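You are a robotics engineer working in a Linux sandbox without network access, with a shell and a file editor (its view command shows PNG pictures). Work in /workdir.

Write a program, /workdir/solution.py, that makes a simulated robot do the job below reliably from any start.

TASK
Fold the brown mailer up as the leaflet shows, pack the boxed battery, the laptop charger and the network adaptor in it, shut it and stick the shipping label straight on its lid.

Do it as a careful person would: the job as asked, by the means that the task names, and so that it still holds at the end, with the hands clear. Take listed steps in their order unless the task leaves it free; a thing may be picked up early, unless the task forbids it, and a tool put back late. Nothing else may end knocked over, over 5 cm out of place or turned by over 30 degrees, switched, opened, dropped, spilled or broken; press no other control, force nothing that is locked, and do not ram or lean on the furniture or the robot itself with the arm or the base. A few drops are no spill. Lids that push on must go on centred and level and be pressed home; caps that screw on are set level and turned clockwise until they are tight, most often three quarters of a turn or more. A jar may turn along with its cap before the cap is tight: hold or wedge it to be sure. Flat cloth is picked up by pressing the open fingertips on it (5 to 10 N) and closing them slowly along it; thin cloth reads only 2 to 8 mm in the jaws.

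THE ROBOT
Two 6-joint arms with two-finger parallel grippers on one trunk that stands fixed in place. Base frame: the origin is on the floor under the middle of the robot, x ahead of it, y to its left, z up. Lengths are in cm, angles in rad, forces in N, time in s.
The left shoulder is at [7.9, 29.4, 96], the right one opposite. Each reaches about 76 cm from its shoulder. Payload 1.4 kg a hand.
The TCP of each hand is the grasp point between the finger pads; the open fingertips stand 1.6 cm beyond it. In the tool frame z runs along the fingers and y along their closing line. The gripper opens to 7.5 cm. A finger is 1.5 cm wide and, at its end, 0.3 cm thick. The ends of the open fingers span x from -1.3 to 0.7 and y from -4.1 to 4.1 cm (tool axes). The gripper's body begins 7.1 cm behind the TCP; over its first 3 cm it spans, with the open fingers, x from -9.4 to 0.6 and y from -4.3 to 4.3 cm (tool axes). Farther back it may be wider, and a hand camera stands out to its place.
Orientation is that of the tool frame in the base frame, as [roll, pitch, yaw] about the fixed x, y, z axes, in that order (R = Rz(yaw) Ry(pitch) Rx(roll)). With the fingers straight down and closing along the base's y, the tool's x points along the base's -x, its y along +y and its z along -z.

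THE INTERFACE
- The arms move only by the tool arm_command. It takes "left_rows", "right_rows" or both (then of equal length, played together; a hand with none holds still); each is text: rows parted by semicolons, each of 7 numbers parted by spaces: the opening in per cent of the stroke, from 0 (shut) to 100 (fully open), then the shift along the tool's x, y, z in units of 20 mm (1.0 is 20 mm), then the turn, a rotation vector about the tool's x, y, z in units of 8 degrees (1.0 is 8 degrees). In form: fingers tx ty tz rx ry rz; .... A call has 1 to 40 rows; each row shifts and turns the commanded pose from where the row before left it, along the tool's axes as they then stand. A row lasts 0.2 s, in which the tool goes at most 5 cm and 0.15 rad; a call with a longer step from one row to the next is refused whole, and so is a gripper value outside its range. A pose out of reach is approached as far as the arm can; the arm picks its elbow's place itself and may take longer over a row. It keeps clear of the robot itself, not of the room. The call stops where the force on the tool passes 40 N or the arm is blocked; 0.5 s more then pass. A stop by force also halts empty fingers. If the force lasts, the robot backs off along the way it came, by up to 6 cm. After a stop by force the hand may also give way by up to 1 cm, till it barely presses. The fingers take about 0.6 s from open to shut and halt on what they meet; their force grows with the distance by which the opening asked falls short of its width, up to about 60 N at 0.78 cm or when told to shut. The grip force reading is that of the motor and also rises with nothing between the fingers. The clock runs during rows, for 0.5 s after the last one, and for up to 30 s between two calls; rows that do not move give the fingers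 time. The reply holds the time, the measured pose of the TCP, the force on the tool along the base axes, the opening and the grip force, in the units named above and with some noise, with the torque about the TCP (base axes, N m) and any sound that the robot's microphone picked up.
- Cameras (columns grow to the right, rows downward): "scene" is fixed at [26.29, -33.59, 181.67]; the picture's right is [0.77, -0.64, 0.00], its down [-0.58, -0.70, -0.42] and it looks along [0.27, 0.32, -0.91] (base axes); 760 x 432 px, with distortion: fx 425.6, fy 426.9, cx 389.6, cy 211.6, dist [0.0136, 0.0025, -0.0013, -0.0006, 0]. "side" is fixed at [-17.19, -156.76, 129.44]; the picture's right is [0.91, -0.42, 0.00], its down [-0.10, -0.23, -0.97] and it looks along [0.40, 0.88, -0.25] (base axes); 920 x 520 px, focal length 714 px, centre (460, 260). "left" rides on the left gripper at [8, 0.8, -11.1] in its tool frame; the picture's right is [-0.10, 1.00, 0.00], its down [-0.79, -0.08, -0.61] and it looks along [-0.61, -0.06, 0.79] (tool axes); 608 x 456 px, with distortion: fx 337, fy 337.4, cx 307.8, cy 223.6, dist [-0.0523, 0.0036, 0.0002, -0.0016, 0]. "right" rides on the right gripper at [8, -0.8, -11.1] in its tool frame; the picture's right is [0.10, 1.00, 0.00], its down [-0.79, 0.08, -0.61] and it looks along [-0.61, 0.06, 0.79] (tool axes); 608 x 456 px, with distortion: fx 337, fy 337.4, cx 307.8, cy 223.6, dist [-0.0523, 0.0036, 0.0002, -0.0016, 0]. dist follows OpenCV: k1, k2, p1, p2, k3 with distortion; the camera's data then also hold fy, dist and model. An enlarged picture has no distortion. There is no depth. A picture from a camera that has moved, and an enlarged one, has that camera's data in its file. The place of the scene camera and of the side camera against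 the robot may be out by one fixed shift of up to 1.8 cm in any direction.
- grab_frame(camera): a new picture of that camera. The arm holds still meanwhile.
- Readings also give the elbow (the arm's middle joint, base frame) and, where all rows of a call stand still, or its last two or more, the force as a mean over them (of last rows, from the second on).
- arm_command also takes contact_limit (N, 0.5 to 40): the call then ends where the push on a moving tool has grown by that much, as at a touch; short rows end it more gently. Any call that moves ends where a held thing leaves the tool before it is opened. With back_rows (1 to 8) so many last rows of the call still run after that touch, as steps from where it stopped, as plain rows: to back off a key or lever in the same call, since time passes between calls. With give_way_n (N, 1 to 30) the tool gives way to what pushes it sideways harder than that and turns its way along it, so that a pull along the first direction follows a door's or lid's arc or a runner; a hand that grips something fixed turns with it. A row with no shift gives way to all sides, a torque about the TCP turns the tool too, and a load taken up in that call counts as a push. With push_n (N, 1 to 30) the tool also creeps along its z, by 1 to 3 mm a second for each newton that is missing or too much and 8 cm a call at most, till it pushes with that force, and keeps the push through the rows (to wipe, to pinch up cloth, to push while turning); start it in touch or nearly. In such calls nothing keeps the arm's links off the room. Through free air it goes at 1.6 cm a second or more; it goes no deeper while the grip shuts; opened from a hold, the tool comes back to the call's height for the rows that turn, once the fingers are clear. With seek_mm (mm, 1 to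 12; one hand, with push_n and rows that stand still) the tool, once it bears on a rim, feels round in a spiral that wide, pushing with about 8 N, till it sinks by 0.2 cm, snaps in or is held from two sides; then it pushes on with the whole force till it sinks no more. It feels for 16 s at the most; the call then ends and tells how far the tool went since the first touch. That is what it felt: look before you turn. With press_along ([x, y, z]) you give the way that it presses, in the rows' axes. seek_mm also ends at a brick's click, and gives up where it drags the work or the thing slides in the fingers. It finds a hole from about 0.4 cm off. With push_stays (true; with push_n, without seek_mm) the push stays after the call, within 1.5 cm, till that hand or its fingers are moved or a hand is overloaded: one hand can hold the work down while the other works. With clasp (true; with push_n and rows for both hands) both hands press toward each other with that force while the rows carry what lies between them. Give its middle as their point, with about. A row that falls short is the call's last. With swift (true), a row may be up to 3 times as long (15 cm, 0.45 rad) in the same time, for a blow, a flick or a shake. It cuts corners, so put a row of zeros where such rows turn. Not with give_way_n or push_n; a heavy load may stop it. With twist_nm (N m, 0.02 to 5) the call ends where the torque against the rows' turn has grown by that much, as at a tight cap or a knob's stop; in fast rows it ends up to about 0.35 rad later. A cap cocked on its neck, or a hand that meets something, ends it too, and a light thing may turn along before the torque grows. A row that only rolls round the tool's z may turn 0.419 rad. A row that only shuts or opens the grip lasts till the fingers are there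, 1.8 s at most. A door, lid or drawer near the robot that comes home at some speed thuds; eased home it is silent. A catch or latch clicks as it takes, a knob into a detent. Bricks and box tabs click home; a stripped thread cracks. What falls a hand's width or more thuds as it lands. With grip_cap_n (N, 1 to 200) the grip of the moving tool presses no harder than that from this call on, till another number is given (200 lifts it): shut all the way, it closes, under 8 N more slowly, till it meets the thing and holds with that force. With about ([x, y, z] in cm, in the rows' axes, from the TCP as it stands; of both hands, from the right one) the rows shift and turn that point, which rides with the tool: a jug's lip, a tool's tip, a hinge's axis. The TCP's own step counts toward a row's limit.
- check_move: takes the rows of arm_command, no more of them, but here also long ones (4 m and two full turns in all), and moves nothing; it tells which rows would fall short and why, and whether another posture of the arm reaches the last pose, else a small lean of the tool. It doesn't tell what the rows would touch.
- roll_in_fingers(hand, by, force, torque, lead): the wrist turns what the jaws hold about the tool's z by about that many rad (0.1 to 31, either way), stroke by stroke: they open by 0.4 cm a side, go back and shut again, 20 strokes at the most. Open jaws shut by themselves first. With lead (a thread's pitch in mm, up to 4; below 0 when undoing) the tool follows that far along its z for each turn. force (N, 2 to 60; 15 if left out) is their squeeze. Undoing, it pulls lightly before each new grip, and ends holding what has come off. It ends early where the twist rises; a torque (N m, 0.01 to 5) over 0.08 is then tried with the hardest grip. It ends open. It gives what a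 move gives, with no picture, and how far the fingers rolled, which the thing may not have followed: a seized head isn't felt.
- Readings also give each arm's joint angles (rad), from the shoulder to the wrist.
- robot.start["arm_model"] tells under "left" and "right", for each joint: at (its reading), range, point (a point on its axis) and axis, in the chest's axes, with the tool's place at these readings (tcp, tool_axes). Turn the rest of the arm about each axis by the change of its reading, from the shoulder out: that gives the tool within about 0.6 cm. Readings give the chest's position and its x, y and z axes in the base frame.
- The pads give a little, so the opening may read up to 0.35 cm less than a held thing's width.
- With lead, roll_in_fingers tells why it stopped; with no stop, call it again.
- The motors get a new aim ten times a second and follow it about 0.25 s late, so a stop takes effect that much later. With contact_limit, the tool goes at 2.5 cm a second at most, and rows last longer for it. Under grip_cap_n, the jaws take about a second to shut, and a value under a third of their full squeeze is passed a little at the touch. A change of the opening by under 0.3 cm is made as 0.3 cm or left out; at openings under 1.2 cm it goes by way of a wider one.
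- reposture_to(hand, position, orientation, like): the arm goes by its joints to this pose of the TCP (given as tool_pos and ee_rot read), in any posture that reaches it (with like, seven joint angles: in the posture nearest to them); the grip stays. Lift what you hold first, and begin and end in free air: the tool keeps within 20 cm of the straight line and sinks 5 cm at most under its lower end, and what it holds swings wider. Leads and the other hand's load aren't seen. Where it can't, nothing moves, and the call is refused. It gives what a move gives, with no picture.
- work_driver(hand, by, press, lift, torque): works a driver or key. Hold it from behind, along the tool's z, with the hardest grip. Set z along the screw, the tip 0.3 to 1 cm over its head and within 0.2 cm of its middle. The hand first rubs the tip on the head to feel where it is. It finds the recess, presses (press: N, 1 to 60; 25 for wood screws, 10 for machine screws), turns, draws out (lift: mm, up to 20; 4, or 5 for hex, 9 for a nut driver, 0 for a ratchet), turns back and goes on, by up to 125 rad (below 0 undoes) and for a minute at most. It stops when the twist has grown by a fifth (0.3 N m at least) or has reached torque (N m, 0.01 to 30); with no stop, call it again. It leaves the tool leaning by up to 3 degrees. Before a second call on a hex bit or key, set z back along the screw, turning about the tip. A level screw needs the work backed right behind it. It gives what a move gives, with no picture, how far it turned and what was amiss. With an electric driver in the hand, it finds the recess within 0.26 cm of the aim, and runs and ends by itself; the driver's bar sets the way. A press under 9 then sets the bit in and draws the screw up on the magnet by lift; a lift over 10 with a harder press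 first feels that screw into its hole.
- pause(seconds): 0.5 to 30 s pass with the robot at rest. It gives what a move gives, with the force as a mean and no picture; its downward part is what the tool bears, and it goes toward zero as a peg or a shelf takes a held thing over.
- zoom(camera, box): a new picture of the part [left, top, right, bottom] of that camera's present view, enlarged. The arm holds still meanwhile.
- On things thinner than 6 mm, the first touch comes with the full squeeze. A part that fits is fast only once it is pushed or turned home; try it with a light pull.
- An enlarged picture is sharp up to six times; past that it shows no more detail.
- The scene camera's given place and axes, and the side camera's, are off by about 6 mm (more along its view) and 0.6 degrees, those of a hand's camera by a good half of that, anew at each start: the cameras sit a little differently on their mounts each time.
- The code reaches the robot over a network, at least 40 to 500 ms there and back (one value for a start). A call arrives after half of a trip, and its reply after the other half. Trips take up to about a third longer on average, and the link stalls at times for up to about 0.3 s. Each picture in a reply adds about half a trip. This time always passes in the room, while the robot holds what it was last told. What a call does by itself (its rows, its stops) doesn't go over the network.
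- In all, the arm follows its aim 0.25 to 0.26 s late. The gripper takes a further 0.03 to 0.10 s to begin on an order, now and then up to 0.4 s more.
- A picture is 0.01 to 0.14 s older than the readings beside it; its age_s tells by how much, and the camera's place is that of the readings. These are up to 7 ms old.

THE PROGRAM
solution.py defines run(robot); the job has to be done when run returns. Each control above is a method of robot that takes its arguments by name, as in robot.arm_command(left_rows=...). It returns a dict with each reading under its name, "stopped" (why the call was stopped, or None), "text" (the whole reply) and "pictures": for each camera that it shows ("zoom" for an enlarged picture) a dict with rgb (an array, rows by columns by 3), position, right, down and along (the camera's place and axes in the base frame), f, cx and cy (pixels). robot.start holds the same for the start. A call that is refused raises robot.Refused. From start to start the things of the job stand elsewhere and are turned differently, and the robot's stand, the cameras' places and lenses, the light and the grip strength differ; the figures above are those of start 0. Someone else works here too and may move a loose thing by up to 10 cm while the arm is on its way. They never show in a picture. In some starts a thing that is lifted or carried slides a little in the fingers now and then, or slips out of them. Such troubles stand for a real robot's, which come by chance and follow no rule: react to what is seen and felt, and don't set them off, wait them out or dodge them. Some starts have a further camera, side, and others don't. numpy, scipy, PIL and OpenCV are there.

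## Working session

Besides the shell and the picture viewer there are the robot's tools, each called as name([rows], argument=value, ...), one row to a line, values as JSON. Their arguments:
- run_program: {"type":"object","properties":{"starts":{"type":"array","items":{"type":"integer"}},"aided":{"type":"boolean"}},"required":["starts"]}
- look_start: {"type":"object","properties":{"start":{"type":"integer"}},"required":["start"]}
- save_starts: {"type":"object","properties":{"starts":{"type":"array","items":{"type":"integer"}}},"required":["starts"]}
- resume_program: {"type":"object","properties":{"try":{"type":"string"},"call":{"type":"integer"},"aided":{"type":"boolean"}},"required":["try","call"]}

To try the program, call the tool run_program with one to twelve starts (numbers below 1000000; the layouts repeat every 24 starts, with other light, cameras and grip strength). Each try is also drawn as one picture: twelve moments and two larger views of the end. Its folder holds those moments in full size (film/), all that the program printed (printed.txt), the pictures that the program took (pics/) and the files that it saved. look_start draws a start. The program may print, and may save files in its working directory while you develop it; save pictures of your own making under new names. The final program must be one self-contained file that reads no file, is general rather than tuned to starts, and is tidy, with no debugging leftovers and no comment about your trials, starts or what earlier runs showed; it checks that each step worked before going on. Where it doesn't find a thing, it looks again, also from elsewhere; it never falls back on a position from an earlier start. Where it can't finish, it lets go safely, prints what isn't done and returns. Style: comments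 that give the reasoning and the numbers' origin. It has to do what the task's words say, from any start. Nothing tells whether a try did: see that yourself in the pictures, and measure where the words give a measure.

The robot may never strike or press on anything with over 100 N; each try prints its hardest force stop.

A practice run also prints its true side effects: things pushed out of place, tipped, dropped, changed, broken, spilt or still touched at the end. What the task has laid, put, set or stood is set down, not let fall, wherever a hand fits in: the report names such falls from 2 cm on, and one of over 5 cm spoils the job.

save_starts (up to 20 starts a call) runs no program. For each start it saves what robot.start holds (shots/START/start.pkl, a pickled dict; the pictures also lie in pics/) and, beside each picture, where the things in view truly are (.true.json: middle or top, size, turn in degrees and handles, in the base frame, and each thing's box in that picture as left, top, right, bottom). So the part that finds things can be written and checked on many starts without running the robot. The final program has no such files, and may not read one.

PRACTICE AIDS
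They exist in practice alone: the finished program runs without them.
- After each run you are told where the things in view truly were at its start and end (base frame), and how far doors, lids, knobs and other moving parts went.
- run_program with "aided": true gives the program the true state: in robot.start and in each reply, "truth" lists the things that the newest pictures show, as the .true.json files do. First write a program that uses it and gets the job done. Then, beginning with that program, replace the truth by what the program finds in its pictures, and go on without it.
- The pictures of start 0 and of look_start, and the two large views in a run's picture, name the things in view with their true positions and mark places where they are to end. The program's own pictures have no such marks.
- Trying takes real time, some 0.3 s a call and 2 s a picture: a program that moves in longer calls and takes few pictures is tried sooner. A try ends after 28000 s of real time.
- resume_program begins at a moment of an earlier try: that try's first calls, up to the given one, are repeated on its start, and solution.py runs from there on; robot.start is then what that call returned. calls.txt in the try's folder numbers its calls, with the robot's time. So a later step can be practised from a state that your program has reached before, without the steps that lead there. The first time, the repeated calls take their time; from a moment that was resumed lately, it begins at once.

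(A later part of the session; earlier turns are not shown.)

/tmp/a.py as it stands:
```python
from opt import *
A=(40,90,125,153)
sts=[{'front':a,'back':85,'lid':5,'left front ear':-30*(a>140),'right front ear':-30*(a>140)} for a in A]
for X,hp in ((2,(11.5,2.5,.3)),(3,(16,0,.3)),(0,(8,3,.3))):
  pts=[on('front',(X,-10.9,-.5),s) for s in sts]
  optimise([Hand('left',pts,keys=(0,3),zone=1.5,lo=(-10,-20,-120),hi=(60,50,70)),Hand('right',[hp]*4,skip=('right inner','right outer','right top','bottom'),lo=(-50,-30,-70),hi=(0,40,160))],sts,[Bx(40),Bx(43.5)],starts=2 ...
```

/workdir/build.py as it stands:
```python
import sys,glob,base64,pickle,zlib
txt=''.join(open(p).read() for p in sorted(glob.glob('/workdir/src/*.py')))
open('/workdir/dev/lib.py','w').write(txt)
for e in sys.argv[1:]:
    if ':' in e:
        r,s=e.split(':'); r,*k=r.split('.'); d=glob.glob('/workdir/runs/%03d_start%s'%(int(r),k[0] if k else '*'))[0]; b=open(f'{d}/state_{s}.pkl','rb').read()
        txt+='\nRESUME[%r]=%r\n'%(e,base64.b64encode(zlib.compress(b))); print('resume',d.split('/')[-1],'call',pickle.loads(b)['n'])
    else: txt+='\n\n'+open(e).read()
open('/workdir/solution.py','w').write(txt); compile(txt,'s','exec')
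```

```bash
cd /workdir; cat src/60_fold.py
```

```text
# ---------------------------------------------------------------------------
# Leaflet step 2: the front and back walls
# ---------------------------------------------------------------------------
HOLD_BACK_WALL = tool((4, 8, 0.3), (-35, 10, 10))
HOLD_MIDDLE = tool((1, 0, 0.3), (-11, 3, 17))
HOLD_END = tool((7, 0.5, 0.3), (-35, 8, 80))
HOLD_INNER_WALL = tool((20.5, 0, 0.3), (-40, 0, 90))
FRONT_LEANS = {0: (-16, 35, 90), 90: (-22, 40, 90)}
FRONT_UP = Fold("front", "front", (5, -10.5, -0.5), FRONT_LEANS, 26)
FRONT_OVER = Fold("front", "front", (-4, -10.9, -0.5), FRONT_LEANS, 24)
# The back wall is raised by the flap's edge, with the side of a finger 2.8 cm above its tip.
BACK_UP = Fold("back", "flap", (8.7, 24.5, -0.9), {12: (-42, 34, -15), 60: (-62, 22, -15), 100: (-55, 5, -15)},
               28, tip=np.array([0.3, 0, -1.2]))


def at_front_edge(angle, radius=17.02):
    """An open finger's pad against the front edge, which swings about the back crease."""
    return one_finger((4, 4.9 - radius * math.cos(rad(angle)), radius * math.sin(rad(angle)) + 0.05), (-6, 16, 90), 45, -Y)


def crack(hand):
    """No finger gets under flat card, but a rubber pad pressed against its edge lifts it by friction.
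    That bends the back crease, after which the front edge stays clear of the table."""
    def push(angle):
        return rot(-X * rad(angle)) @ (0, 6, 2)

    before = at_front_edge(0, 18.2)
    for _ in range(4):
        hand.go(shifted(before, UP * 3), 45, margin=1.5)
        # The joints' friction takes up some 3 N, so it needs more to be sure that the tip is right down.
        hand.move([before, (before, -8 * UP), (before, -8 * UP)], 4)
        say(hand, "landed")
        hand.move([(at_front_edge(0), (0, 2, -7)), (at_front_edge(0), (0, 7, -6)), (at_front_edge(0), (0, 7, -3))], 3)
        say(hand, "edge")
        if hand.lag()[1] > -1.5:
            hand.move([(at_front_edge(a), push(a)) for a in range(3, 46, 6)] + [(at_front_edge(45), push(45))], 12)
            say(hand, "45")
        # If the edge has slipped off the pad, nothing stands against the push.
        if np.linalg.norm(hand.lag()) < 1.5:
            return hand.move([at_front_edge(45), at_front_edge(25, 18.5), at_front_edge(14, 19)], 8)
        hand.move([shifted(hand.aim, UP * 3)], 8)


def raise_front(cell, hand, count):
    holder = hand.other
    holder.press(HOLD_BACK_WALL, 20)
    crack(hand)
    before = tool((5, -13.8, 0.5), FRONT_LEANS[0])
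    hand.move([shifted(before, UP * 2.5), before], 8, 0)
    hand.move([shifted(before, Y * 3.2)], 4)
    holder.draw_off(UP * 4)
    holder.move([shifted(HOLD_MIDDLE, UP * 5), shifted(HOLD_MIDDLE, UP * 1.5)])
    holder.move([HOLD_MIDDLE, (HOLD_MIDDLE, -20 * UP)], 4)
    say(hand, "under")
    hand.move(FRONT_UP.sweep((5, 0.5), (30, 1.2), (60, 1)), 5)
    FRONT_UP.lead(hand, 60, 90, ([0], [1]))
    say(hand, "apex")
    hand.move(FRONT_UP.sweep((90, 1), (35, 0)), 10)
    cell.angles.update(front=45, back=12)
    hand.leave((2, -3, 3))
    holder.draw_off(UP * 3)
    holder.press(HOLD_END, 20, above=3)


def raise_back(cell, hand, count):
    hand.other.press(HOLD_END, 20, above=3) if hand.other.aim[2, 3] > 6 else None
    first = BACK_UP.pose(9)
    hand.go(shifted(first, (4, 0, 3)), 0)
    hand.move([shifted(first, X * 4), first], 5)
    hand.move(BACK_UP.sweep((9, 0), (30, 1), (70, 1)), 11)
    say(hand, "apex", BACK_UP.tip)
    hand.move(BACK_UP.sweep((70, 1), (33, 0)))
    cell.angles["back"] = 36
    hand.leave(X * 7)
    hand.other.draw_off((3, 0, 3))
    hand.other.press(HOLD_INNER_WALL, 25, 100, 3)


def behind_lid(back, lid, panel, point, lean, moment, drag=0.0):
    F = panel_frames({"back": back, "lid": lid})[panel]
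    return tool(apply(F, (*point, -0.5)), lean), (F[:3, 2] - drag * F[:3, 1]) * moment / (point[1] - 4.9)


# Past upright the lid would take the bend in place of the back crease, so the finger slides down to the wall.
BACK_OVER = [behind_lid(*row) for row in (
    (104, 10, "flap", (6.5, 23.5), (-42, -8, -15), 30), (112, 8, "lid", (6, 19.5), (-37, -12, -15), 30, 0.4),
    (122, 4, "lid", (5, 15), (-33, -12, -15), 30, 0.4), (131, 0, "back", (3, 11.6), (-28, -12, -15), 30, 0.4),
    (138, 0, "back", (3, 11.4), (-28, -8, -15), 50), (144, 0, "back", (3, 11.4), (-28, -4, -15), 90))]
BACK_EASED = [behind_lid(*row) for row in (
    (130, 0, "back", (3, 11.4), (-28, -8, -15), 20), (112, 0, "lid", (5, 15), (-33, -12, -15), 10),
    (95, 0, "flap", (6.5, 23.5), (-42, -8, -15), 3), (70, 0, "flap", (8, 23.5), (-55, 0, -15), 0))]


def get_behind_lid(cell, hand):
    """Come in from the side, behind the leaning lid; gives the angle at which the finger then stands."""
    angle = min(cell.angles["back"] + cell.angles["lid"] * 0.6 - 10, 70)
    hand.go(shifted(BACK_UP.pose(angle), X * 7), 0)
    hand.move([BACK_UP.pose(angle)], 10)
    return angle


def hold_inner_wall(holder):
    if np.linalg.norm(holder.aim - HOLD_INNER_WALL) > 3:
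        holder.press(HOLD_INNER_WALL, 25, 100)


def overbend_back(cell, hand, count):
    hold_inner_wall(hand.other)
    angle = get_behind_lid(cell, hand)
    hand.move(BACK_UP.sweep((angle, 0), (90, 1), (105, 1)))
    hand.move(BACK_OVER, 8)
    cell.arms.wait(4)  # a crease goes on yielding for some seconds
    say(hand, "apex")
    hand.move(BACK_EASED, 12)
    cell.angles.update(back=80, lid=2)
    hand.leave(X * 10)


def overbend_front(cell, hand, count):
    hold_inner_wall(hand.other)
    angle = max(cell.angles["front"] - 25, 10)
    hand.go(shifted(FRONT_OVER.pose(angle), (0, -2.5, 1)), 0, margin=1.5)
    hand.move(FRONT_OVER.sweep((angle, 0), (90, 1), (133, 1.3)), 12)
    hand.move(FRONT_OVER.sweep((133, 1.3), (143, 3.3)), 8)
    cell.arms.wait(4)
    say(hand, "apex")
    hand.move(FRONT_OVER.sweep((143, 2), (70, 0)))
    cell.angles["front"] = 82
    hand.leave((0, -2, 5))


def wall_needs(side):
    return ([(side, T) for T in (at_front_edge(0, 18.2), FRONT_UP.pose(0), shifted(BACK_UP.pose(9), X * 4),
                                 BACK_UP.pose(35), FRONT_OVER.pose(20), BACK_OVER[-1][0])]
            + [(OTHER[side], T) for T in (HOLD_BACK_WALL, HOLD_END, HOLD_INNER_WALL)])


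def place_blank(cell):
    side = max(SIDES, key=lambda s: best_place(cell, wall_needs(s))[1])
    make_room(cell, wall_needs(side))
    cell.worker = side


def fold_walls(cell):
    hand = Hand(cell, cell.worker)
    fold_until(cell, "raise the front wall", dict(front=28, back=4), [], lambda n: raise_front(cell, hand, n))
    fold_until(cell, "raise the back wall", dict(back=18), ["lid"], lambda n: raise_back(cell, hand, n))
    fold_until(cell, "set the back wall", dict(back=66, lid=-20), ["flap"], lambda n: overbend_back(cell, hand, n))
    fold_until(cell, "set the front wall", dict(front=70), [], lambda n: overbend_front(cell, hand, n))
    hand.other.leave(UP * 4)


# ---------------------------------------------------------------------------
# Leaflet steps 3 to 5: ears, outer walls, inner walls. One hand holds the
# mailer by its front wall or by its lid, which also keeps that wall upright.
# ---------------------------------------------------------------------------
WAY_OFF = {"front": (1, -0.5, 6), "lid": (9.5, 0, 1.5)}


def on_front_wall(angle):
    return tool(on_panel("front", (6, -9.1, 0), {"front": angle}), rot(X * rad(90 - angle)) @ axes(-20, 0, 90))


def on_lid(lid, back=89):
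    """Pinching the lid's edge, between its hinge and the wing."""
    turned = panel_frames({"back": back, "lid": lid})["lid"] @ inv(panel_frames({"back": 90})["lid"])
    return turned @ tool((7.8, 4.9, 12), (-63, -1, -90))


def pinch(hand, panel="front"):
    """Take hold of the front wall or the lid, stand it upright, and press the mailer on the table with it."""
    cell = hand.cell
    if (cell.pinching, cell.pinched) == (hand.side, panel):
        return
    unpinch(cell)
    if panel == "front":
        T, held, angles = on_front_wall(cell.angles["front"]), (on_front_wall(88), -15 * UP), {"front": 88}
    else:
        T, held, angles = on_lid(cell.angles["lid"], cell.angles["back"]), (on_lid(0), -10 * UP), {"back": 88, "lid": 0}
    hand.go(shifted(T, WAY_OFF[panel]), 55, margin=1.5)
    hand.move([T], 10)
    hand.set_opening(0, 4, grip_cap_n=200)
    cell.pinching, cell.pinched = hand.side, panel
    if not 0.1 < cell.arms.width(hand.side) < 0.5:
        raise Trouble("the %s is not between the fingers" % panel)
    hand.move([held[0], held], 8)
    cell.angles.update(angles)


def unpinch(cell):
    if cell.pinching:
        hand, cell.pinching = Hand(cell, cell.pinching), None
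        hand.move([hand.aim])
        hand.set_opening(45)
        hand.leave(WAY_OFF[cell.pinched])
        inspect(cell, ["front"] if cell.pinched == "front" else ["back", "lid"])


def ear_fold(wall):
    y, lean = (-6.8, (-58, 15, -10)) if wall == "front" else (6.8, (-55, 35, -30))
    return Fold("right %s ear" % wall, "right %s ear" % wall, (13.1, y, -0.6), {0: lean}, 9, UPRIGHT)


def fold_ear(cell, hand, wall, count):
    pinch(hand.other, "front" if wall == "front" else "lid")
    name = hand.own(wall + " ear")
    fold, first = ear_fold(wall), min(cell.angles[name] - 25, 45)
    hand.go(shifted(fold.pose(first), (3, 0, 1)), 0, margin=1.5)
    hand.move(fold.sweep((first, 0), (first + 45, 1), (90, 1), (138, 1 + 0.5 * count)), 6)
    cell.arms.wait(3)
    say(hand, "apex")
    hand.move(fold.sweep((138, 1), (65, 0)), 10)
    cell.angles[name] = 85
    hand.leave((6, 0, 3))


def fold_ears(cell, hand, walls):
    make_room(cell, end_needs(hand.side) + [(hand.other.side, shifted(on_lid(0), WAY_OFF["lid"]))], hand.other.side)
    for wall in walls:
        fold_until(cell, "fold in the %s %s ear" % (hand.side, wall), {hand.own(wall + " ear"): 60}, [],
                   lambda n: fold_ear(cell, hand, wall, n))


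def behind_end_wall(outer, roll, y, lean=(-52, 20, -8), force=0.0, opening=0):
    """The inner finger on the outside of the inner wall, near its end; roll is the bend of the two top creases."""
    F = panel_frames({"right outer": outer, "right top": roll / 2, "right inner": roll / 2})["right inner"]
    point = apply(F, (np.interp(roll, (10, 60), (23.3, 22.6)), y, -0.5))
    point[2] = max(point[2], 0.5)
    return one_finger(point, lean, opening, -X), F[:3, 2] * force, opening


def rolling(outer, roll, force=0.0):
    """The fingers open as they roll the inner wall over, so that one of them stays outside the outer wall."""
    share, upright = np.interp(roll, (10, 90), (0, 1)), np.interp(outer, (45, 90), (0, 1))
    return behind_end_wall(outer, roll, 0.8 + 1.2 * share, (-52 + 32 * share * upright, 28 + 5 * (upright + share), 8 * share - 8),
                           force, np.clip((roll - 10) * 2.5, 0, 100))


def raise_end_wall(cell, hand, count):
    """The holding hand lifts the whole mailer a little, so that a finger gets under the flat wall."""
    holder, under = hand.other, behind_end_wall(0, 0, -2)[0]
    pinch(holder)
    hand.go(shifted(under, (4, 0, 3)), 0, margin=1.5)
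    hand.move([shifted(under, X * 4)], 8)
    held = holder.aim
    holder.move([held, shifted(held, UP * (3.8 + count))], 6)
    hand.move([under], 10)
    holder.move([held, (held, -15 * UP)], 5)
    say(hand, "under")
    hand.move([behind_end_wall(a, 0, -2, force=1.3) for a in range(5, 96, 10)], 8)
    cell.arms.wait(2)
    say(hand, "apex")
    hand.move([behind_end_wall(a, 0, -2) for a in range(85, 24, -10)])
    cell.angles[hand.own("outer")] = 36
    hand.leave((4, 0, 1))


def straighten_back(cell, hand):
    angle = get_behind_lid(cell, hand)
    hand.move(BACK_UP.sweep((angle, 0), (96, 0.6)))
    say(hand, "apex", BACK_UP.tip)
    hand.move(BACK_UP.sweep((96, 0.5), (72, 0)))
    cell.angles["back"] = 80
    hand.leave(X * 10)


def astride_end_wall(angle, reach, push=(0, 0, 0), opening=None, tx=0):
    """One finger outside the upright outer wall, the other on the inner wall, which hangs from its top
    at an angle below level, at some reach from there."""
    x, _, z = np.array([9.63, 0, 7.45]) + rot(-Y * rad(angle)) @ (-reach, 0, 0.15)
    opening = opening or (10.47 - x) / STROKE
    return one_finger((x, 2.5, z), (tx, 40, 0), opening, -X), push, opening


def below_end_wall(outer, force=0.0):
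    """The outer one of the open fingers on the outside of the outer wall."""
    F = panel_frames({"right outer": outer})["right outer"]
    lean = between(outer, (70, 90), ((-52, 28, -8), (-25, 38, 0)))
    return one_finger(apply(F, (15.7, 2, -0.3)), lean, 100, X), F[:3, 2] * force


def roll_end_wall(cell, hand):
    first = max(cell.angles[hand.own("outer")] - 22, 8)
    if cell.angles[hand.own("top")] + cell.angles[hand.own("inner")] < 50:
        hand.go(shifted(rolling(first, 0)[0], (4, 0, 0.5)), 0, margin=1.5)
        hand.move([rolling(a, 0) for a in np.linspace(first, 40, 4)] + [rolling(a, 5, 1.3) for a in range(55, 96, 10)], 10)
        say(hand, "up")
        hand.move([rolling(90, roll, 2.5) for roll in range(10, 101, 10)], 6)
    else:
        # A wall that has sprung open again stands half rolled; pushed by its end, it would jam on the ears.
        hand.go(shifted(below_end_wall(first)[0], (5, 0, 1)), 100, margin=1.5)
        hand.move([below_end_wall(a, a / 30) for a in np.linspace(first, 90, 8)], 6)
    say(hand, "rolled")
    hand.move([astride_end_wall(*row) for row in (
        (15, 4.5, (0, 0, -3), 80, -10), (25, 4.4, (-1, 0, -4), 67), (45, 4.6, (-2, 0, -4)),
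        (58, 5, (-2, 0, -3)), (70, 5, (-1, 0, -2)), (80, 4.9), (90, 4.9))], 3)


def lock_end_wall(cell, hand, count):
    pinch(hand.other)
    # The ear of a leaning back wall stands so high that it keeps the tab from its slot.
    if cell.angles["back"] < 78:
        straighten_back(cell, hand)
    T = astride_end_wall(90, 5.2)[0]
    # A wall that is down but not locked stays where it is by friction.
    if cell.angles[hand.own("outer")] > 80 and cell.angles[hand.own("top")] + cell.angles[hand.own("inner")] > 160:
        hand.go(T @ pose(p=-UP * 9), 40, margin=1.5)
        hand.move([T], 6)
    else:
        roll_end_wall(cell, hand)
    # Right down, the two walls and the ears between them read 0.85 cm. Low fingers have the most leverage for that.
    for _ in range(3):
        hand.set_opening(0, 4)
        shut = cell.arms.width(hand.side)
        say(hand, "shut")
        if not 1.1 < shut < 2.2:
            break
        hand.move([hand.aim] * 2 + [shifted(T, -0.3 * UP)] * 2, 4, (shut + 0.6) / STROKE)
    if not 0.5 < shut < 1.6 or np.linalg.norm(hand.lag()) > 2:
        raise Trouble("the end wall is not between the fingers")
    # The tab drops into its slot once the wall's top is pressed down (by the palm) and the walls are squeezed.
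    hand.move([T] * 3, opening=22)
    cell.arms.clicked, snug = False, (shut + 0.06) / STROKE
    for force, opening in ((5, 22), (5, snug), (28, snug), (28, 22), (28, shut / STROKE), (28, 22), (32, snug), (32, snug - 2)):
        hand.move([(T, wrench(T, -force * UP, np.array([0.3, 0, -7.0])))] * 2, opening=opening)
        if cell.arms.clicked:
            cell.locked.append(hand.side)
            break
    say(hand, "locked %s" % force)
    hand.set_opening(22)
    hand.move([T])
    hand.set_opening(40, 2)
    cell.angles.update({hand.own(part): 90 for part in ("outer", "top", "inner", "front ear", "back ear")})
    hand.leave(T[:3, 2] * -9)


def end_needs(side):
    return [(OTHER[side], on_front_wall(88))] + [(side, T) for T in (
        shifted(ear_fold("front").pose(-25), (3, 0, 1)), shifted(ear_fold("back").pose(-25), (3, 0, 1)),
        shifted(behind_end_wall(0, 0, -2)[0], X * 4), shifted(rolling(15, 0)[0], X * 4), astride_end_wall(90, 5)[0])]


def raise_end(cell, hand):
    make_room(cell, end_needs(hand.side), hand.other.side)
    fold_until(cell, "raise the %s wall" % hand.side, {hand.own("outer"): 18}, ["back"], lambda n: raise_end_wall(cell, hand, n))


def roll_end(cell, hand):
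    leaning = [(hand.side, T) for T in (shifted(BACK_UP.pose(50), X * 7), BACK_UP.pose(100)) if cell.angles["back"] < 78]
    make_room(cell, end_needs(hand.side) + leaning, hand.other.side)
    fold_until(cell, "lock the %s wall" % hand.side, lambda: hand.side in cell.locked and cell.angles[hand.own("outer")] > 80,
               [*map(hand.own, ("outer", "top", "inner")), "back"], lambda n: lock_end_wall(cell, hand, n), 4)
```

```bash
cd /workdir; python3 build.py exp/dbg.py exp/trk.py exp/a.py
```

```text
(no output)
```

run_program(starts=[0,2], aided=true)

```text
start 0: the program ran to its end; ended at 1843 s after 900 calls; force stops 1, the hardest at 51 N; side effects: none; picture: runs/114_start0/film.png
truly, at the start (base frame, cm): brown mailer middle [46.5, -0.7, 74.1], turned -62.0 degrees; boxed battery middle [56.9, 28.3, 74.8], turned 120.0 degrees; brown mailer inside top [46.9, -0.5, 74.3], turned -62.0 degrees; laptop charger middle [38.5, 41.2, 75.1], turned -105.0 degrees; network adaptor middle [36.1, -32.9, 74.8], turned 10.0 degrees; shipping label middle [69.7, -26.9, 81.5], turned -128.0 degrees; brown mailer left inner wall middle [36.3, 18.7, 74.1], turned to 0.0 degrees (shut 90.0, open 0.0); brown mailer left wall top middle [38.1, 15.2, 74.1], turned to 0.0 degrees (shut 90.0, open 0.0); brown mailer left outer wall middle [40.0, 11.7, 74.1], turned to -0.0 degrees (shut 90.0, open 0.0); brown mailer left front ear middle [33.4, 6.2, 74.1], turned to -0.0 degrees (shut 90.0, open 0.0); brown mailer left back ear middle [48.2, 14.0, 74.1], turned to 0.0 degrees (shut 90.0, open 0.0); brown mailer left lid wing middle [55.8, 17.7, 74.1], turned to 0.0 degrees (shut 90.0, open 0.0); brown mailer front wall middle [39.0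, -4.6, 74.1], turned to -0.0 degrees (shut 90.0, open 0.0); brown mailer back wall middle [54.1, 3.4, 74.1], turned to -0.0 degrees (shut 90.0, open 0.0); brown mailer lid middle [61.5, 7.3, 74.1], turned to -0.0 degrees (shut 90.0, open 0.0); brown mailer tuck flap middle [68.6, 11.0, 74.1], turned to -0.0 degrees (shut 90.0, open 0.0)
truly, at the end (base frame, cm): brown mailer middle [40.4, 0.2, 74.1], turned -89.0 degrees; boxed battery middle [40.7, 1.3, 75.1], turned 89.0 degrees; brown mailer inside top [40.8, 0.3, 74.3], turned -89.0 degrees; laptop charger middle [40.2, 2.8, 77.1], turned -91.0 degrees; network adaptor middle [41.2, -4.7, 76.8], turned -1.0 degrees; shipping label middle [69.7, -26.9, 81.5], turned -128.0 degrees; brown mailer left wall top middle [40.2, 10.3, 81.5], turned to 84.1 degrees (shut 90.0, open 0.0); brown mailer left front ear middle [37.5, 10.2, 77.7], turned to 89.4 degrees (shut 90.0, open 0.0); brown mailer right wall top middle [40.6, -9.8, 81.4], turned to 90.6 degrees (shut 90.0, open 0.0); brown mailer left lid wing middle [40.2, 9.5, 79.7], turned to 89.0 degrees (shut 90.0, open 0.0); brown mailer left outer wall middle [40.2, 10.6, 77.8], turned to 89.6 degrees (shut 90.0, open 0.0); brown mailer right front ear middle [37.8, -9.8, 77.7], turned to 89.4 degrees (shut 90.0, open 0.0); brown mailer left inner wall middle [40.3, 9.9, 78.0], turned to 95.3 degrees (shut 90.0, open 0.0); brown mailer right lid wing middle [40.5, -9.0, 79.7], turned to 89.0 degrees (shut 90.0, open 0.0); brown mailer right outer wall middle [40.6, -10.1, 77.8], turned to 89.6 degrees (shut 90.0, open 0.0); brown mailer left back ear middle [43.0, 10.3, 77.7], turned to 89.4 degrees (shut 90.0, open 0.0)
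truly, parts that move: brown mailer left inner wall turns from 90 (shut) to 0 (open) degrees: 0 at the start, -0.1 to 104.6 on the way, 95.3 at the end; brown mailer left wall top turns from 90 (shut) to 0 (open) degrees: 0 at the start, -0.1 to 87.2 on the way, 84.1 at the end; brown mailer left outer wall turns from 90 (shut) to 0 (open) degrees: -0 at the start, -0 to 90.3 on the way, 89.6 at the end; brown mailer left front ear turns from 90 (shut) to 0 (open) degrees: -0 at the start, -11.3 to 154.5 on the way, 89.4 at the end; brown mailer left back ear turns from 90 (shut) to 0 (open) degrees: 0 at the start, -28.8 to 135 on the way, 89.4 at the end; brown mailer left lid wing turns from 90 (shut) to 0 (open) degrees: 0 at the start, -0.8 to 118.6 on the way, 89 at the end; brown mailer front wall turns from 90 (shut) to 0 (open) degrees: -0 at the start, -0.1 to 141.9 on the way, 89.4 at the end; brown mailer back wall turns from 90 (shut) to 0 (open) degrees: -0 at the start, -0 to 148.8 on the way, 89.3 at the end

start 2: the program ran to its end; ended at 2028 s after 965 calls; force stops 0; side effects: none; picture: runs/114_start2/film.png
truly, at the start (base frame, cm): brown mailer middle [40.6, 6.5, 74.1], turned -86.0 degrees; boxed battery middle [58.7, 35.0, 74.8], turned -123.0 degrees; brown mailer inside top [41.0, 6.5, 74.3], turned -86.0 degrees; laptop charger middle [39.9, 42.4, 75.1], turned -35.0 degrees; network adaptor middle [54.7, -20.4, 74.8], turned 161.0 degrees; shipping label middle [64.8, -32.1, 81.5], turned -76.0 degrees; brown mailer left inner wall middle [39.2, 28.3, 74.1], turned to 0.0 degrees (shut 90.0, open 0.0); brown mailer right inner wall middle [42.0, -15.3, 74.1], turned to 0.0 degrees (shut 90.0, open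 0.0); brown mailer left wall top middle [39.4, 24.4, 74.1], turned to 0.0 degrees (shut 90.0, open 0.0); brown mailer left front ear middle [31.4, 18.1, 74.1], turned to -0.0 degrees (shut 90.0, open 0.0); brown mailer right wall top middle [41.8, -11.5, 74.1], turned to 0.0 degrees (shut 90.0, open 0.0); brown mailer left outer wall middle [39.7, 20.5, 74.1], turned to -0.0 degrees (shut 90.0, open 0.0); brown mailer right front ear middle [33.0, -6.2, 74.1], turned to -0.0 degrees (shut 90.0, open 0.0); brown mailer right outer wall middle [41.5, -7.5, 74.1], turned to -0.0 degrees (shut 90.0, open 0.0)
truly, at the end (base frame, cm): brown mailer middle [40.5, -1.5, 74.1], turned -90.0 degrees; boxed battery middle [41.0, -0.3, 75.1], turned 88.0 degrees; brown mailer inside top [40.9, -1.5, 74.3], turned -90.0 degrees; laptop charger middle [40.1, 0.8, 77.1], turned -91.0 degrees; network adaptor middle [39.8, -6.4, 76.8], turned 178.0 degrees; shipping label middle [64.8, -32.1, 81.5], turned -76.0 degrees; brown mailer right wall top middle [40.5, -11.5, 81.5], turned to 90.0 degrees (shut 90.0, open 0.0); brown mailer right front ear middle [37.7, -11.5, 77.7], turned to 89.4 degrees (shut 90.0, open 0.0); brown mailer right lid wing middle [40.4, -10.7, 79.7], turned to 89.0 degrees (shut 90.0, open 0.0); brown mailer right outer wall middle [40.5, -11.8, 77.8], turned to 89.6 degrees (shut 90.0, open 0.0); brown mailer right inner wall middle [40.5, -11.1, 77.9], turned to 89.5 degrees (shut 90.0, open 0.0); brown mailer left wall top middle [40.5, 8.6, 81.5], turned to 85.9 degrees (shut 90.0, open 0.0); brown mailer right back ear middle [43.3, -11.5, 77.7], turned to 89.4 degrees (shut 90.0, open 0.0); brown mailer left front ear middle [37.7, 8.5, 77.7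], turned to 89.4 degrees (shut 90.0, open 0.0); brown mailer left lid wing middle [40.4, 7.8, 79.7], turned to 89.0 degrees (shut 90.0, open 0.0); brown mailer left outer wall middle [40.5, 8.9, 77.8], turned to 89.6 degrees (shut 90.0, open 0.0)
truly, parts that move: brown mailer left inner wall turns from 90 (shut) to 0 (open) degrees: 0 at the start, -0.1 to 109.9 on the way, 93.5 at the end; brown mailer right inner wall turns from 90 (shut) to 0 (open) degrees: 0 at the start, 0 to 110.5 on the way, 89.5 at the end; brown mailer left wall top turns from 90 (shut) to 0 (open) degrees: 0 at the start, -0.4 to 88.3 on the way, 85.9 at the end; brown mailer left front ear turns from 90 (shut) to 0 (open) degrees: -0 at the start, -9.4 to 162.6 on the way, 89.4 at the end; brown mailer right wall top turns from 90 (shut) to 0 (open) degrees: 0 at the start, 0 to 90.8 on the way, 90 at the end; brown mailer left outer wall turns from 90 (shut) to 0 (open) degrees: -0 at the start, -0.1 to 90.3 on the way, 89.6 at the end; brown mailer right front ear turns from 90 (shut) to 0 (open) degrees: -0 at the start, -9.4 to 150.8 on the way, 89.4 at the end; brown mailer right outer wall turns from 90 (shut) to 0 (open) degrees: -0 at the start, -0 to 90.3 on the way, 89.6 at the end
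```

```bash
cd /workdir; for s in 0 2; do echo "--- $s"; grep -v -E '^    (apex|under|landed|edge|45|up|rolled|down|slid|over) ' runs/114_start$s/log.txt | cut -c1-190; done
```

```text
--- 0
  cal max 0.24 18
  gauge 0.0 0.5 0.1
  edge 31.0 b -0.1 0.1 -0.3; c 0.8 0.1 0.5; a 0.0 0.5 0.8; 0.0 -0.4 -0.6
== cal n74 t115 p31 cpu6 46.9 -0.5 -62 
   place 46.9 -0.5 -62 -> 40.5 0.0 -89 3.0
   aside battery 57.3 28.4 120
    grip battery l [20.5 22.8  0.8] lag [-0.1 -0.1 -0.1] F [-0. -0. -0.] w5.59
   place 46.9 -0.5 -62 -> 40.5 0.0 -89 3.0
   slide 11 11 4.1
  see -0.6 0.2 3.1  
== place n102 t175 p35 cpu10 40.7 0.6 -86 
   SHORT 110 left hand out of reach, approached as far as the arm can: row 6 (row 6: the arm would meet the robot's body; short by 0.3 cm and 0.0 rad)
  see 0.0 0.1 0.0  f42 b12
  see 0.3 -0.2 1.0  b22 l-0
  see 0.0 0.0 0.0  b85 l1 fl0 lbe-11 rbe-11
  see 0.0 0.0 0.0  f83
== walls n183 t373 p47 cpu13 40.6 0.3 -85 f82 b85 lbe-11 rbe-11
   aside charger 38.8 40.6 76
    grip charger l [41.   1.6  0.7] lag [-0.1 -0.   0. ] F [ 0. -0.  0.] w4.39
  see -0.2 0.5 0.0  lfe89
  see 0.0 0.0 0.0  f83
  see 0.1 -0.2 0.0  lbe76
== ears1 n258 t536 p62 cpu15 40.9 0.4 -85 f83 b86 lfe89 lbe76 rbe-11
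  see 0.0 0.0 0.0  b85 l1
   aside adaptor 36.5 -32.2 11
    grip adaptor r [32.6 -7.9  0.7] lag [ 0.1  0.  -0. ] F [ 0.  0. -1.] w2.54
  see -0.1 -0.1 0.0  rbe81
  see -0.0 -0.1 -1.0  b85 l2
  see 0.0 0.3 0.0  rfe90
== ears2 n356 t736 p84 cpu19 41.0 0.5 -86 f87 b84 lfe89 rfe90 lbe76 rbe81
  see -0.6 -0.3 0.0  b78 rbe89 ro44
== up1 n375 t774 p87 cpu20 40.7 1.1 -86 f89 b78 lfe89 rfe90 lbe75 rbe89 ro44
  see 0.2 -0.0 0.0  f83 rbe81
  see 0.5 0.1 -1.0  b75 lo43
== up2 n417 t855 p95 cpu21 40.8 0.4 -87 f89 b75 lfe89 rfe90 lbe75 rbe81 lo43 ro44
    shut l [9.9 2.9 3.1] lag [ 0.1 -0.4 -0.5] F [-0.  1. -2.] w0.84
    433 heard: click
    locked 28 l [10.3  1.6  1.4] lag [-0.4  0.9  0.8] F [  1.   5. -25.] w0.92
  see 0.0 0.1 0.0  b88 lo90 lt86 li93
== roll1 n447 t920 p98 cpu22 40.9 0.4 -87 f88 b88 lfe89 rfe90 lbe89 rbe82 lo90 ro40 lt86 li93
  see -0.1 0.0 0.0  f88
    shut r [10.2  2.4  3.1] lag [-0.2  0.1 -0.5] F [-1.  3. -5.] w0.84
    480 heard: click
    locked 28 r [10.3  1.9  1.3] lag [-0.3  0.6  1. ] F [  1.   3. -22.] w0.84
  see 0.0 0.2 0.0 1 b89 ro90 rt91 ri88
== roll2 n494 t1012 p106 cpu24 41.1 0.5 -87 f89 b89 lfe89 rfe89 lbe89 rbe89 lo90 ro90 lt86 rt91 li93 ri88
  see 0.1 0.1 0.0 1 b89 l-18
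  see -0.0 -0.1 0.0  f89
== bend n529 t1081 p114 cpu25 41.1 0.4 -87 f89 b89 l-18 lfe89 rfe89 lbe89 rbe89 lo90 ro90 lt86 rt91 li93 ri88
    grip battery l [37.6 20.7  2.1] lag [-1.   0.7 -1.4] F [-2. -0. -8.] w0.00
   again pack the battery the battery is not between the fingers
  see 0.0 0.0 0.0  
    grip battery l [37.4 20.   2. ] lag [-0.9  1.5 -1.3] F [ -2.  -0. -10.] w0.00
   again pack the battery the battery is not between the fingers
  see 0.0 0.0 0.0  
    grip battery l [37.5 20.5  2. ] lag [-1.   1.  -1.3] F [-2. -1. -8.] w0.00
   again pack the battery the battery is not between the fingers
  see 0.0 0.0 0.0  
    grip battery l [36.3 21.1  0.6] lag [0.2 0.3 0.1] F [-0. -0.  0.] w5.59
  load [ 1.1 -0.2  0.3] 0
  packed battery [-1.1 -0.   1.1] y-1 t0
  see -0.1 -0.1 0.0  
== pack1 n592 t1204 p128 cpu27 41.0 0.5 -87 f89 b89 l-18 lfe89 rfe89 lbe89 rbe89 lo90 ro90 lt86 rt91 li93 ri88
    grip charger l [47.3  3.3  0.6] lag [ 0.1 -0.1  0.1] F [-0.  0. -2.] w4.39
  load [-0.  -0.2  0.2] 0
  packed charger [-2.6  0.1  3.1] y-1 t0
  see 0.0 0.0 0.0  
== pack2 n615 t1243 p133 cpu28 41.0 0.5 -87 f89 b89 l-18 lfe89 rfe89 lbe89 rbe89 lo90 ro90 lt86 rt91 li93 ri88
    grip adaptor r [45.  -4.7  0.6] lag [0.3 0.  0.1] F [-0.  0.  0.] w2.54
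  load [1.1 0.1 0.2] 0
  packed adaptor [5.1 1.2 2.8] y-90 t0
  see 0.0 0.0 0.0  
== pack3 n647 t1291 p142 cpu29 41.0 0.5 -87 f89 b89 l-18 lfe89 rfe89 lbe89 rbe89 lo90 ro90 lt86 rt91 li93 ri88
  see -0.0 -0.2 -1.0  fl79 rw70
  see 0.0 0.0 0.0  b90 l-0
  see -0.0 -0.1 -1.0  l2 lw66
  see 0.0 0.0 0.0  f89 fl69
    wings r [ 7.2  3.  13.9] lag [0.6 0.2 0.4] F [1. 1. 1.] w5.88
    36 r [ 7.4 -0.5 12. ] lag [ 0.4 -0.1 -0.2] F [ 1. -1.  0.] w5.61
    flap r [-0.2 -1.1 11.5] lag [ 0.2  0.7 -0.3] F [-1.  1. -4.] w5.02
    home r [-0.5 -2.   8.8] lag [ 0.5 -0.9 -0.5] F [ 1. -1. -9.] w5.50
  see 0.0 0.0 0.0  l78 fl100 lw89 rw89
   place 40.7 0.5 -89 -> 39.0 0.0 -89 3.0
   again the front is not between the fingers
  see 0.0 0.0 0.0  
   again shut the lid the left hand can't reach its work
  see 0.0 0.0 0.0  l79 fl99 lw89 rw89
   place 40.7 0.5 -89 -> 37.5 0.0 -110 -0.2
   again the front is not between the fingers
  see 0.0 0.0 0.0  
   place 40.7 0.5 -89 -> 37.5 0.0 -110 -0.2
   again the front is not between the fingers
  see 0.0 0.0 0.0  
   place 40.7 0.5 -89 -> 37.5 0.0 -110 -0.2
   again the front is not between the fingers
  see 0.0 0.0 0.0  
   place 40.7 0.5 -89 -> 37.5 0.0 -110 -0.2
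   again the front is not between the fingers
  see 0.0 0.0 0.0  
   place 40.7 0.5 -89 -> 37.5 0.0 -110 -0.2
   again the front is not between the fingers
  see 0.0 0.0 0.0  
   place 40.7 0.5 -89 -> 37.5 0.0 -110 -0.2
   again the front is not between the fingers
  see 0.0 0.0 0.0  
   place 40.7 0.5 -89 -> 37.5 0.0 -110 -0.2
   again the front is not between the fingers
  see 0.0 0.1 0.0  
   place 40.8 0.5 -89 -> 37.5 0.0 -110 -0.2
   again the front is not between the fingers
  see 0.0 0.0 0.0  
   place 40.8 0.5 -89 -> 37.5 0.0 -110 -0.2
   again the front is not between the fingers
  see 0.0 0.0 0.0  
   place 40.8 0.5 -89 -> 37.5 0.0 -110 -0.2
   again the front is not between the fingers
  see 0.0 0.0 0.0  
   place 40.8 0.5 -89 -> 37.5 0.0 -110 -0.2
   STOP 871 stopped in row 1 (left hand): the force on the tool passed its limit at 51 N (the readings are from after the 
   again stopped in row 1 (left hand): the force on the tool passed its limit at 51 N (the readings are from after the stop); the commanded pose is now the measured one
  see 0.0 0.0 0.0  
   place 40.8 0.5 -89 -> 37.5 0.0 -110 -0.2
   again the front is not between the fingers
  see 0.1 -0.0 0.0  
   again shut the lid could not make room for the hands
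  see 0.0 0.0 0.0  l80 fl98 lw89 rw89
FAIL close Trouble('could not shut the lid')
--- 2
  cal max 0.1 18
  gauge 0.1 -0.2 -0.4
  edge 30.0 b 0.2 -0.0 0.6; c 0.2 -0.7 -0.3; a 0.1 -0.3 -0.4; -0.4 0.1 0.8
== cal n75 t127 p31 cpu6 40.4 6.3 -86 
   place 40.4 6.3 -86 -> 40.5 2.5 -89 2.9
   aside charger 39.7 41.6 144
    grip charger l [35.9  1.4  0.6] lag [0.1 0.1 0.1] F [-0. -0. -0.] w4.40
   place 40.4 6.3 -86 -> 40.5 2.5 -89 2.9
   slide 5 5 5.3
  see -2.0 -0.3 -1.4  
== place n113 t197 p39 cpu10 40.2 4.5 -90 
   SHORT 121 right hand out of reach, approached as far as the arm can: row 6 (row 6: the arm would meet the robot's body; short by 1.1 cm and 0.0 rad)
  see 0.0 -0.1 0.0  f45 b13
  see -0.3 -0.2 0.0  b21 l-0
  see 0.0 0.0 0.0  b85 l1 fl0 lbe-12 rbe-12
  see 0.0 0.0 0.0  f82
== walls n198 t404 p51 cpu13 39.9 4.8 -90 f83 b85 lbe-12 rbe-12
   aside charger 38.9 46.7 44
    grip charger l [42.9 -1.3  0.5] lag [0.2 0.1 0.2] F [-0. -0.  1.] w4.40
  see 0.0 0.3 -1.0  lfe94
  see 0.0 0.0 0.0  f83
  see 0.1 0.2 2.0  lbe75
== ears1 n278 t570 p69 cpu16 40.4 4.7 -89 f82 b89 l4 lfe94 lbe75 rbe-12
  see 0.0 0.0 0.0  b85 l1
   aside adaptor 54.2 -20.4 160
    grip adaptor r [25.8 13.9  0.4] lag [-0.1  0.3  0.3] F [-0.  0. -1.] w2.55
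  see -0.2 -0.7 -2.0  rbe29
  see 0.1 0.1 1.0  rbe86
  see 0.0 0.2 0.0  b84 l1
  see 0.1 0.1 0.0  rfe87
== ears2 n382 t808 p90 cpu20 40.1 4.7 -90 f88 b84 lfe94 rfe87 lbe75 rbe86
  see -0.7 -0.5 0.0  b78 ro43
== up1 n401 t847 p93 cpu21 39.6 5.4 -90 f89 b78 lfe94 rfe87 lbe75 rbe88 ro43
  see 0.1 0.1 0.0  f83
  see 0.4 0.4 -1.0  b75 lo44
== up2 n443 t930 p101 cpu22 40.1 4.9 -91 f88 b75 lfe94 rfe87 lbe75 rbe86 lo44 ro43
  see -0.1 -0.0 0.0  f83
   aside battery 58.6 34.6 57
    grip battery l [30.4 17.8  0.4] lag [0.2 0.1 0.3] F [ 0.  0. -1.] w5.59
    shut l [9.5 2.5 2.6] lag [ 0.4  0.  -0.1] F [ 1.  0. -1.] w1.69
    shut l [9.9 2.7 2.2] lag [ 0.1 -0.2 -0.3] F [-0.  1. -2.] w0.87
    498 heard: click
    locked 28 l [10.1  1.2  0.9] lag [-0.1  1.3  1.4] F [  2.   2. -20.] w0.97
  see 0.1 0.5 -1.0  b88 lo90 lt88 li91
== roll1 n512 t1074 p111 cpu25 40.6 4.9 -92 f88 b88 lfe89 rfe87 lbe89 rbe86 lo90 ro42 lt88 li91
  see 0.0 0.0 0.0  f88
    shut r [10.2  2.8  3.8] lag [-0.2 -0.3 -1.2] F [-2.  4. -7.] w0.87
    545 heard: click
    locked 28 r [10.7  1.9  1.1] lag [-0.7  0.6  1.1] F [  1.   3. -22.] w0.97
  see -0.0 0.2 0.0 1 b89 ro90 rt91 ri89
== roll2 n559 t1172 p119 cpu26 40.8 4.9 -92 f89 b89 lfe89 rfe89 lbe89 rbe89 lo90 ro90 lt88 rt91 li91 ri89
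  see 0.0 0.0 0.0 1 b89 l-20
  see 0.0 -0.1 0.0  f89
== bend n594 t1244 p127 cpu27 40.7 4.9 -92 f89 b89 l-19 lfe89 rfe89 lbe89 rbe89 lo90 ro90 lt88 rt91 li91 ri89
    grip battery l [40.6 18.3  0.3] lag [ 0.2 -0.   0.4] F [-0.  0. -0.] w5.59
   again pack the battery stopped in row 5 (left hand): the held thing left the tool; the commanded pose is now the measured one
  see 0.0 0.0 0.0  
    grip battery l [40.7 17.9  1.1] lag [-0.2 -0.8 -0.4] F [-0.  0. -0.] w5.57
  load [-1.8  0.1 -0.1] 1
  packed battery [-1.1  0.3  1.1] y-1 t0
  see -0.2 -0.0 0.0  
== pack1 n638 t1325 p135 cpu30 40.7 5.1 -92 f89 b89 l-20 lfe89 rfe89 lbe89 rbe89 lo90 ro90 lt88 rt91 li92 ri89
    grip charger l [45.6 -4.1  0.6] lag [0.1 0.2 0.1] F [-0.  0. -1.] w4.40
  load [0.2 0.1 0. ] 1
  packed charger [-2.3  0.1  3.1] y0 t0
  see 0.0 0.0 0.0  
== pack2 n671 t1375 p145 cpu32 40.7 5.1 -92 f89 b89 l-20 lfe89 rfe89 lbe89 rbe89 lo90 ro90 lt88 rt91 li92 ri89
    grip adaptor r [40.9 12.2  0.6] lag [-0.  -0.2  0.1] F [ 0. -0.  0.] w2.56
  load [ 0.1 -0.1  0.4] 0
  packed adaptor [5.  0.2 2.8] y-90 t0
  see 0.0 0.0 0.0  
== pack3 n694 t1415 p150 cpu33 40.7 5.1 -92 f89 b89 l-20 lfe89 rfe89 lbe89 rbe89 lo90 ro90 lt88 rt91 li92 ri89
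   place 40.7 5.1 -92 -> 40.5 -2.5 -89 2.9
  see -0.9 -0.3 0.6  
  see 0.0 0.0 0.0  f89
  see -0.1 -0.3 -2.0  fl80 rw74
  see 0.1 0.0 1.0  b90 l-1
  see 0.0 0.0 0.0  l1 lw68
  see 0.0 0.0 0.0  f89 fl72
    wings r [ 7.3  3.  14.1] lag [0.5 0.2 0.1] F [0. 0. 1.] w5.88
    36 r [ 7.5 -0.5 12.1] lag [ 0.3 -0.1 -0.4] F [-1. -1. -1.] w5.60
    flap r [-0.2 -1.1 11.6] lag [ 0.2  0.7 -0.3] F [-1.  1. -4.] w4.97
    home r [-0.4 -1.9  8.9] lag [ 0.4 -1.  -0.6] F [ -0.  -1. -10.] w5.45
  see -0.1 0.0 0.0  l78 fl100 lw89 rw89
   again shut the lid the left hand can't reach its work
  see 0.0 0.0 0.0  l78 fl100 lw89 rw89
   place 39.8 -1.5 -89 -> 36.0 0.0 -110 -0.7
   again the front is not between the fingers
  see 0.0 0.1 0.0  
   place 39.9 -1.5 -89 -> 36.0 0.0 -110 -0.7
   again the front is not between the fingers
  see 0.1 0.1 0.0  
   place 40.0 -1.6 -89 -> 36.0 0.0 -110 -0.7
   again the front is not between the fingers
  see 0.0 0.0 0.0  
   place 40.0 -1.6 -89 -> 36.0 0.0 -110 -0.7
   again the front is not between the fingers
  see 0.0 0.0 0.0  
   place 40.0 -1.6 -89 -> 36.0 0.0 -110 -0.7
   again the front is not between the fingers
  see 0.0 0.0 0.0  
   place 40.0 -1.6 -89 -> 36.0 0.0 -110 -0.7
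   again the front is not between the fingers
  see 0.0 0.0 -1.0  
   place 40.0 -1.6 -90 -> 36.0 0.0 -110 -0.7
   again the front is not between the fingers
  see 0.0 0.1 0.0  
   place 40.1 -1.6 -90 -> 36.0 0.0 -110 -0.7
   again the front is not between the fingers
  see 0.0 0.0 0.0  
   place 40.1 -1.6 -90 -> 36.0 0.0 -110 -0.7
   again the front is not between the fingers
  see -0.0 0.1 0.0  
   place 40.2 -1.6 -90 -> 36.0 0.0 -110 -0.7
   again the front is not between the fingers
  see 0.0 0.0 0.0  
   place 40.2 -1.6 -90 -> 36.0 0.0 -110 -0.7
   again the front is not between the fingers
  see 0.1 0.0 0.0  
   place 40.2 -1.7 -90 -> 36.0 0.0 -110 -0.7
   again the front is not between the fingers
  see 0.0 0.0 0.0  
   again shut the lid could not make room for the hands
  see 0.0 0.0 0.0  l80 fl98 lw89 rw89
FAIL close Trouble('could not shut the lid')
```

```bash
cd /workdir; ls -l --time-style=full-iso runs/114_start0 | awk '{print $7,$9}' | sort | sed -n '2p;$p'; ls -l --time-style=full-iso runs/114_start2 | awk '{print $7,$9}' | sort | sed -n '2p;$p'; ls -ld --time-style=full-iso runs/114* solution.py runs/113*; ls old/exp | head -80
```

```text
00:00:00.000000000 calls.txt
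16:16:12.278655513 film
00:00:00.000000000 calls.txt
16:23:47.606674718 film
drwxr-xr-x 4 agent agent   4096 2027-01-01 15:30:14.566539197 +0000 runs/113_start3
drwxr-xr-x 4 agent agent   4096 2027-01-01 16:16:12.362655517 +0000 runs/114_start0
drwxr-xr-x 4 agent agent   4096 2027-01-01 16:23:47.690674722 +0000 runs/114_start2
-rw-r--r-- 1 agent agent 116125 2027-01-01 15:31:33.254214399 +0000 solution.py
base.py
cal.py
cal4.py
dbg.py
e.py
fold.py
l.py
l2.py
l3.py
l4.py
l5.py
l6.py
l7.py
l8.py
pack.py
t.py
```

```bash
cd /workdir; grep -n "^def " old/exp/pack.py old/exp/fold.py | cut -c1-120; cat src/20_mailer.py
```

```text
old/exp/pack.py:1:def joints(side,A,B,n=10):
old/exp/pack.py:4:def thing(R,name):
old/exp/pack.py:9:def pack(R,name):
old/exp/pack.py:33:def leanlid(R,side,l):
old/exp/pack.py:37:def bend(R):
old/exp/pack.py:41:def pack1(R): pack(R,'boxed battery')
old/exp/pack.py:42:def pack2(R): pack(R,'laptop charger')
old/exp/pack.py:43:def pack3(R): pack(R,'network adaptor'); B,V=box(R); shot(R,B,'scene',(0,0,5),20)
old/exp/pack.py:44:def run(robot): SHOW[:]=['lid','flap','back wall']; steps_run(robot,[roll2,bend,pack1,pack2,pack3])
old/exp/fold.py:1:def box(R):
old/exp/fold.py:6:def both(R,fn,speed=15,grip=None):
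old/exp/fold.py:8:def pull(R):
old/exp/fold.py:16:def front(R):
old/exp/fold.py:35:def run(robot): steps_run(robot,[pull,front])


# ---------------------------------------------------------------------------
# The mailer. Its own frame lies on the table under the middle of its bottom
# panel: X along its length, Y from the front wall to the lid, Z up. Outlines
# are those of the flat die-cut blank, measured in enlarged pictures.
# ---------------------------------------------------------------------------
TABLE_Z = 74.0
BOARD = 0.3


def mirrored(points):
    return [(-x, y) for x, y in points[::-1]]


def both_halves(points):
    return points + mirrored(points)


def die_line():
    """name -> (parent, point on the crease, its axis, outline); a positive turn folds a panel up."""
    panels = {
        "bottom": (None, (0, 0), (0, 0), both_halves([(10.32, -4.9), (10.32, 4.9)])),
        "front": ("bottom", (0, -4.9), (-1, 0), both_halves([(9.98, -12.12), (9.98, -4.9)])),
        "back": ("bottom", (0, 4.9), (1, 0), both_halves([(9.98, 4.9), (9.98, 12.2)])),
        "lid": ("back", (0, 12.2), (1, 0), both_halves([(9.22, 12.2), (9.22, 21.68)])),
        "flap": ("lid", (0, 21.68), (1, 0), both_halves(
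            [(8.68, 21.68), (8.68, 26.15), (8.52, 26.98), (8.05, 27.67), (7.33, 28.14), (6.5, 28.3)])),
    }
    ear = [(9.98, 5.23), (13.94, 5.23), (14.35, 5.64), (14.35, 10.36), (11.87, 11.83), (9.98, 11.98)]
    ends = {
        "front ear": ("front", 9.98, [(x, -y) for x, y in ear[::-1]]),
        "back ear": ("back", 9.98, ear),
        "outer": ("bottom", 10.32, [(10.32, -4.9), (10.8, -5.02), (17.62, -5.02), (17.62, 5.02),
                                    (10.8, 5.02), (10.32, 4.9)]),
        "top": ("outer", 17.62, [(17.62, -4.62), (18.31, -4.62), (18.31, 4.62), (17.62, 4.62)]),
        "inner": ("top", 18.31, [(18.31, -4.62), (25.22, -4.32), (25.22, 4.32), (18.31, 4.62)]),
        "wing": ("lid", 9.22, [(9.22, 12.46), (10.24, 12.56), (11.28, 12.93), (12.34, 13.47), (13.4, 14.27),
                               (14.42, 15.23), (15.48, 16.48), (15.48, 18.77), (9.22, 21.0)]),
    }
    for name, (parent, x, outline) in ends.items():
        for side, s in (("left", -1), ("right", 1)):
            up = parent if parent in panels else side + " " + parent
            panels[side + " " + name] = (up, (s * x, 0), (0, -s), outline if s > 0 else mirrored(outline))
    return panels


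PANELS = die_line()
CREASES = [name for name in PANELS if name != "bottom"]
SLABS = {name: Slab(panel[3], BOARD) for name, panel in PANELS.items()}


def panel_frames(angles):
    """Where each panel's flat coordinates lie in the mailer's frame, for crease angles in degrees."""
    frames = {"bottom": pose(p=(0, 0, BOARD / 2))}
    for name in CREASES:
        parent, point, axis, _ = PANELS[name]
        frames[name] = frames[parent] @ about(np.array([*point, 0.0]), np.array([*axis, 0.0]) * rad(angles.get(name, 0)))
    return frames


def mailer_parts(B, angles):
    return [(SLABS[name], B @ T) for name, T in panel_frames(angles).items()]


# ---------------------------------------------------------------------------
# The other things; each has its frame under its middle
# ---------------------------------------------------------------------------
ITEM_SIZES = {"battery": (16.4, 5.6, 1.7), "charger": (9.2, 4.4, 2.3), "adaptor": (6.6, 2.6, 1.6)}
ITEM_SLABS = {name: block(*size) for name, size in ITEM_SIZES.items()}
# The label's frame lies in its middle; it juts out from the feeder toward -Y, as far as the peel edge.
LABEL = block(7.6, 7.6, 0.04)
FEEDER = block(12.0, 11.8, 7.5)
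LABEL_Z = TABLE_Z + 7.5


def item_parts(name, T):
    return [(ITEM_SLABS[name], T @ pose(p=UP * ITEM_SIZES[name][2] / 2))]


def feeder_parts(L):
    return [(FEEDER, L @ pose(p=(0, 4.5, -3.75))), (LABEL, L)]
```

```bash
cd /workdir; grep -n -i -E "def (shut|tuck|close|flap|home)" old/exp/*.py | head; grep -l -i "tuck\|wing" old/exp/*.py; sed -n 1,200p old/exp/e.py | grep -n -i -A28 "def shut" | cut -c1-260 | head -70
```

```text
old/exp/e.py:15:def flap(R,side,apex=135):
old/exp/e.py:27:def tuck(R,side):
old/exp/e.py:40:def tuck1(R): tuck(R,'right'); B,V=box(R); shot(R,B,'scene',(0,0,8),20); say(R,B,'right','end')
old/exp/t.py:9:def flap(R,side,apex=135,L=20):
old/exp/t.py:38:def tuck(R,side):
old/exp/t.py:53:def tuck1(R): tuck(R,'right'); B,V=box(R); shot(R,B,'scene',(0,0,8),20); wait(R,10); say(R,B,'right','end')
old/exp/e.py
old/exp/l.py
old/exp/l3.py
old/exp/t.py
```

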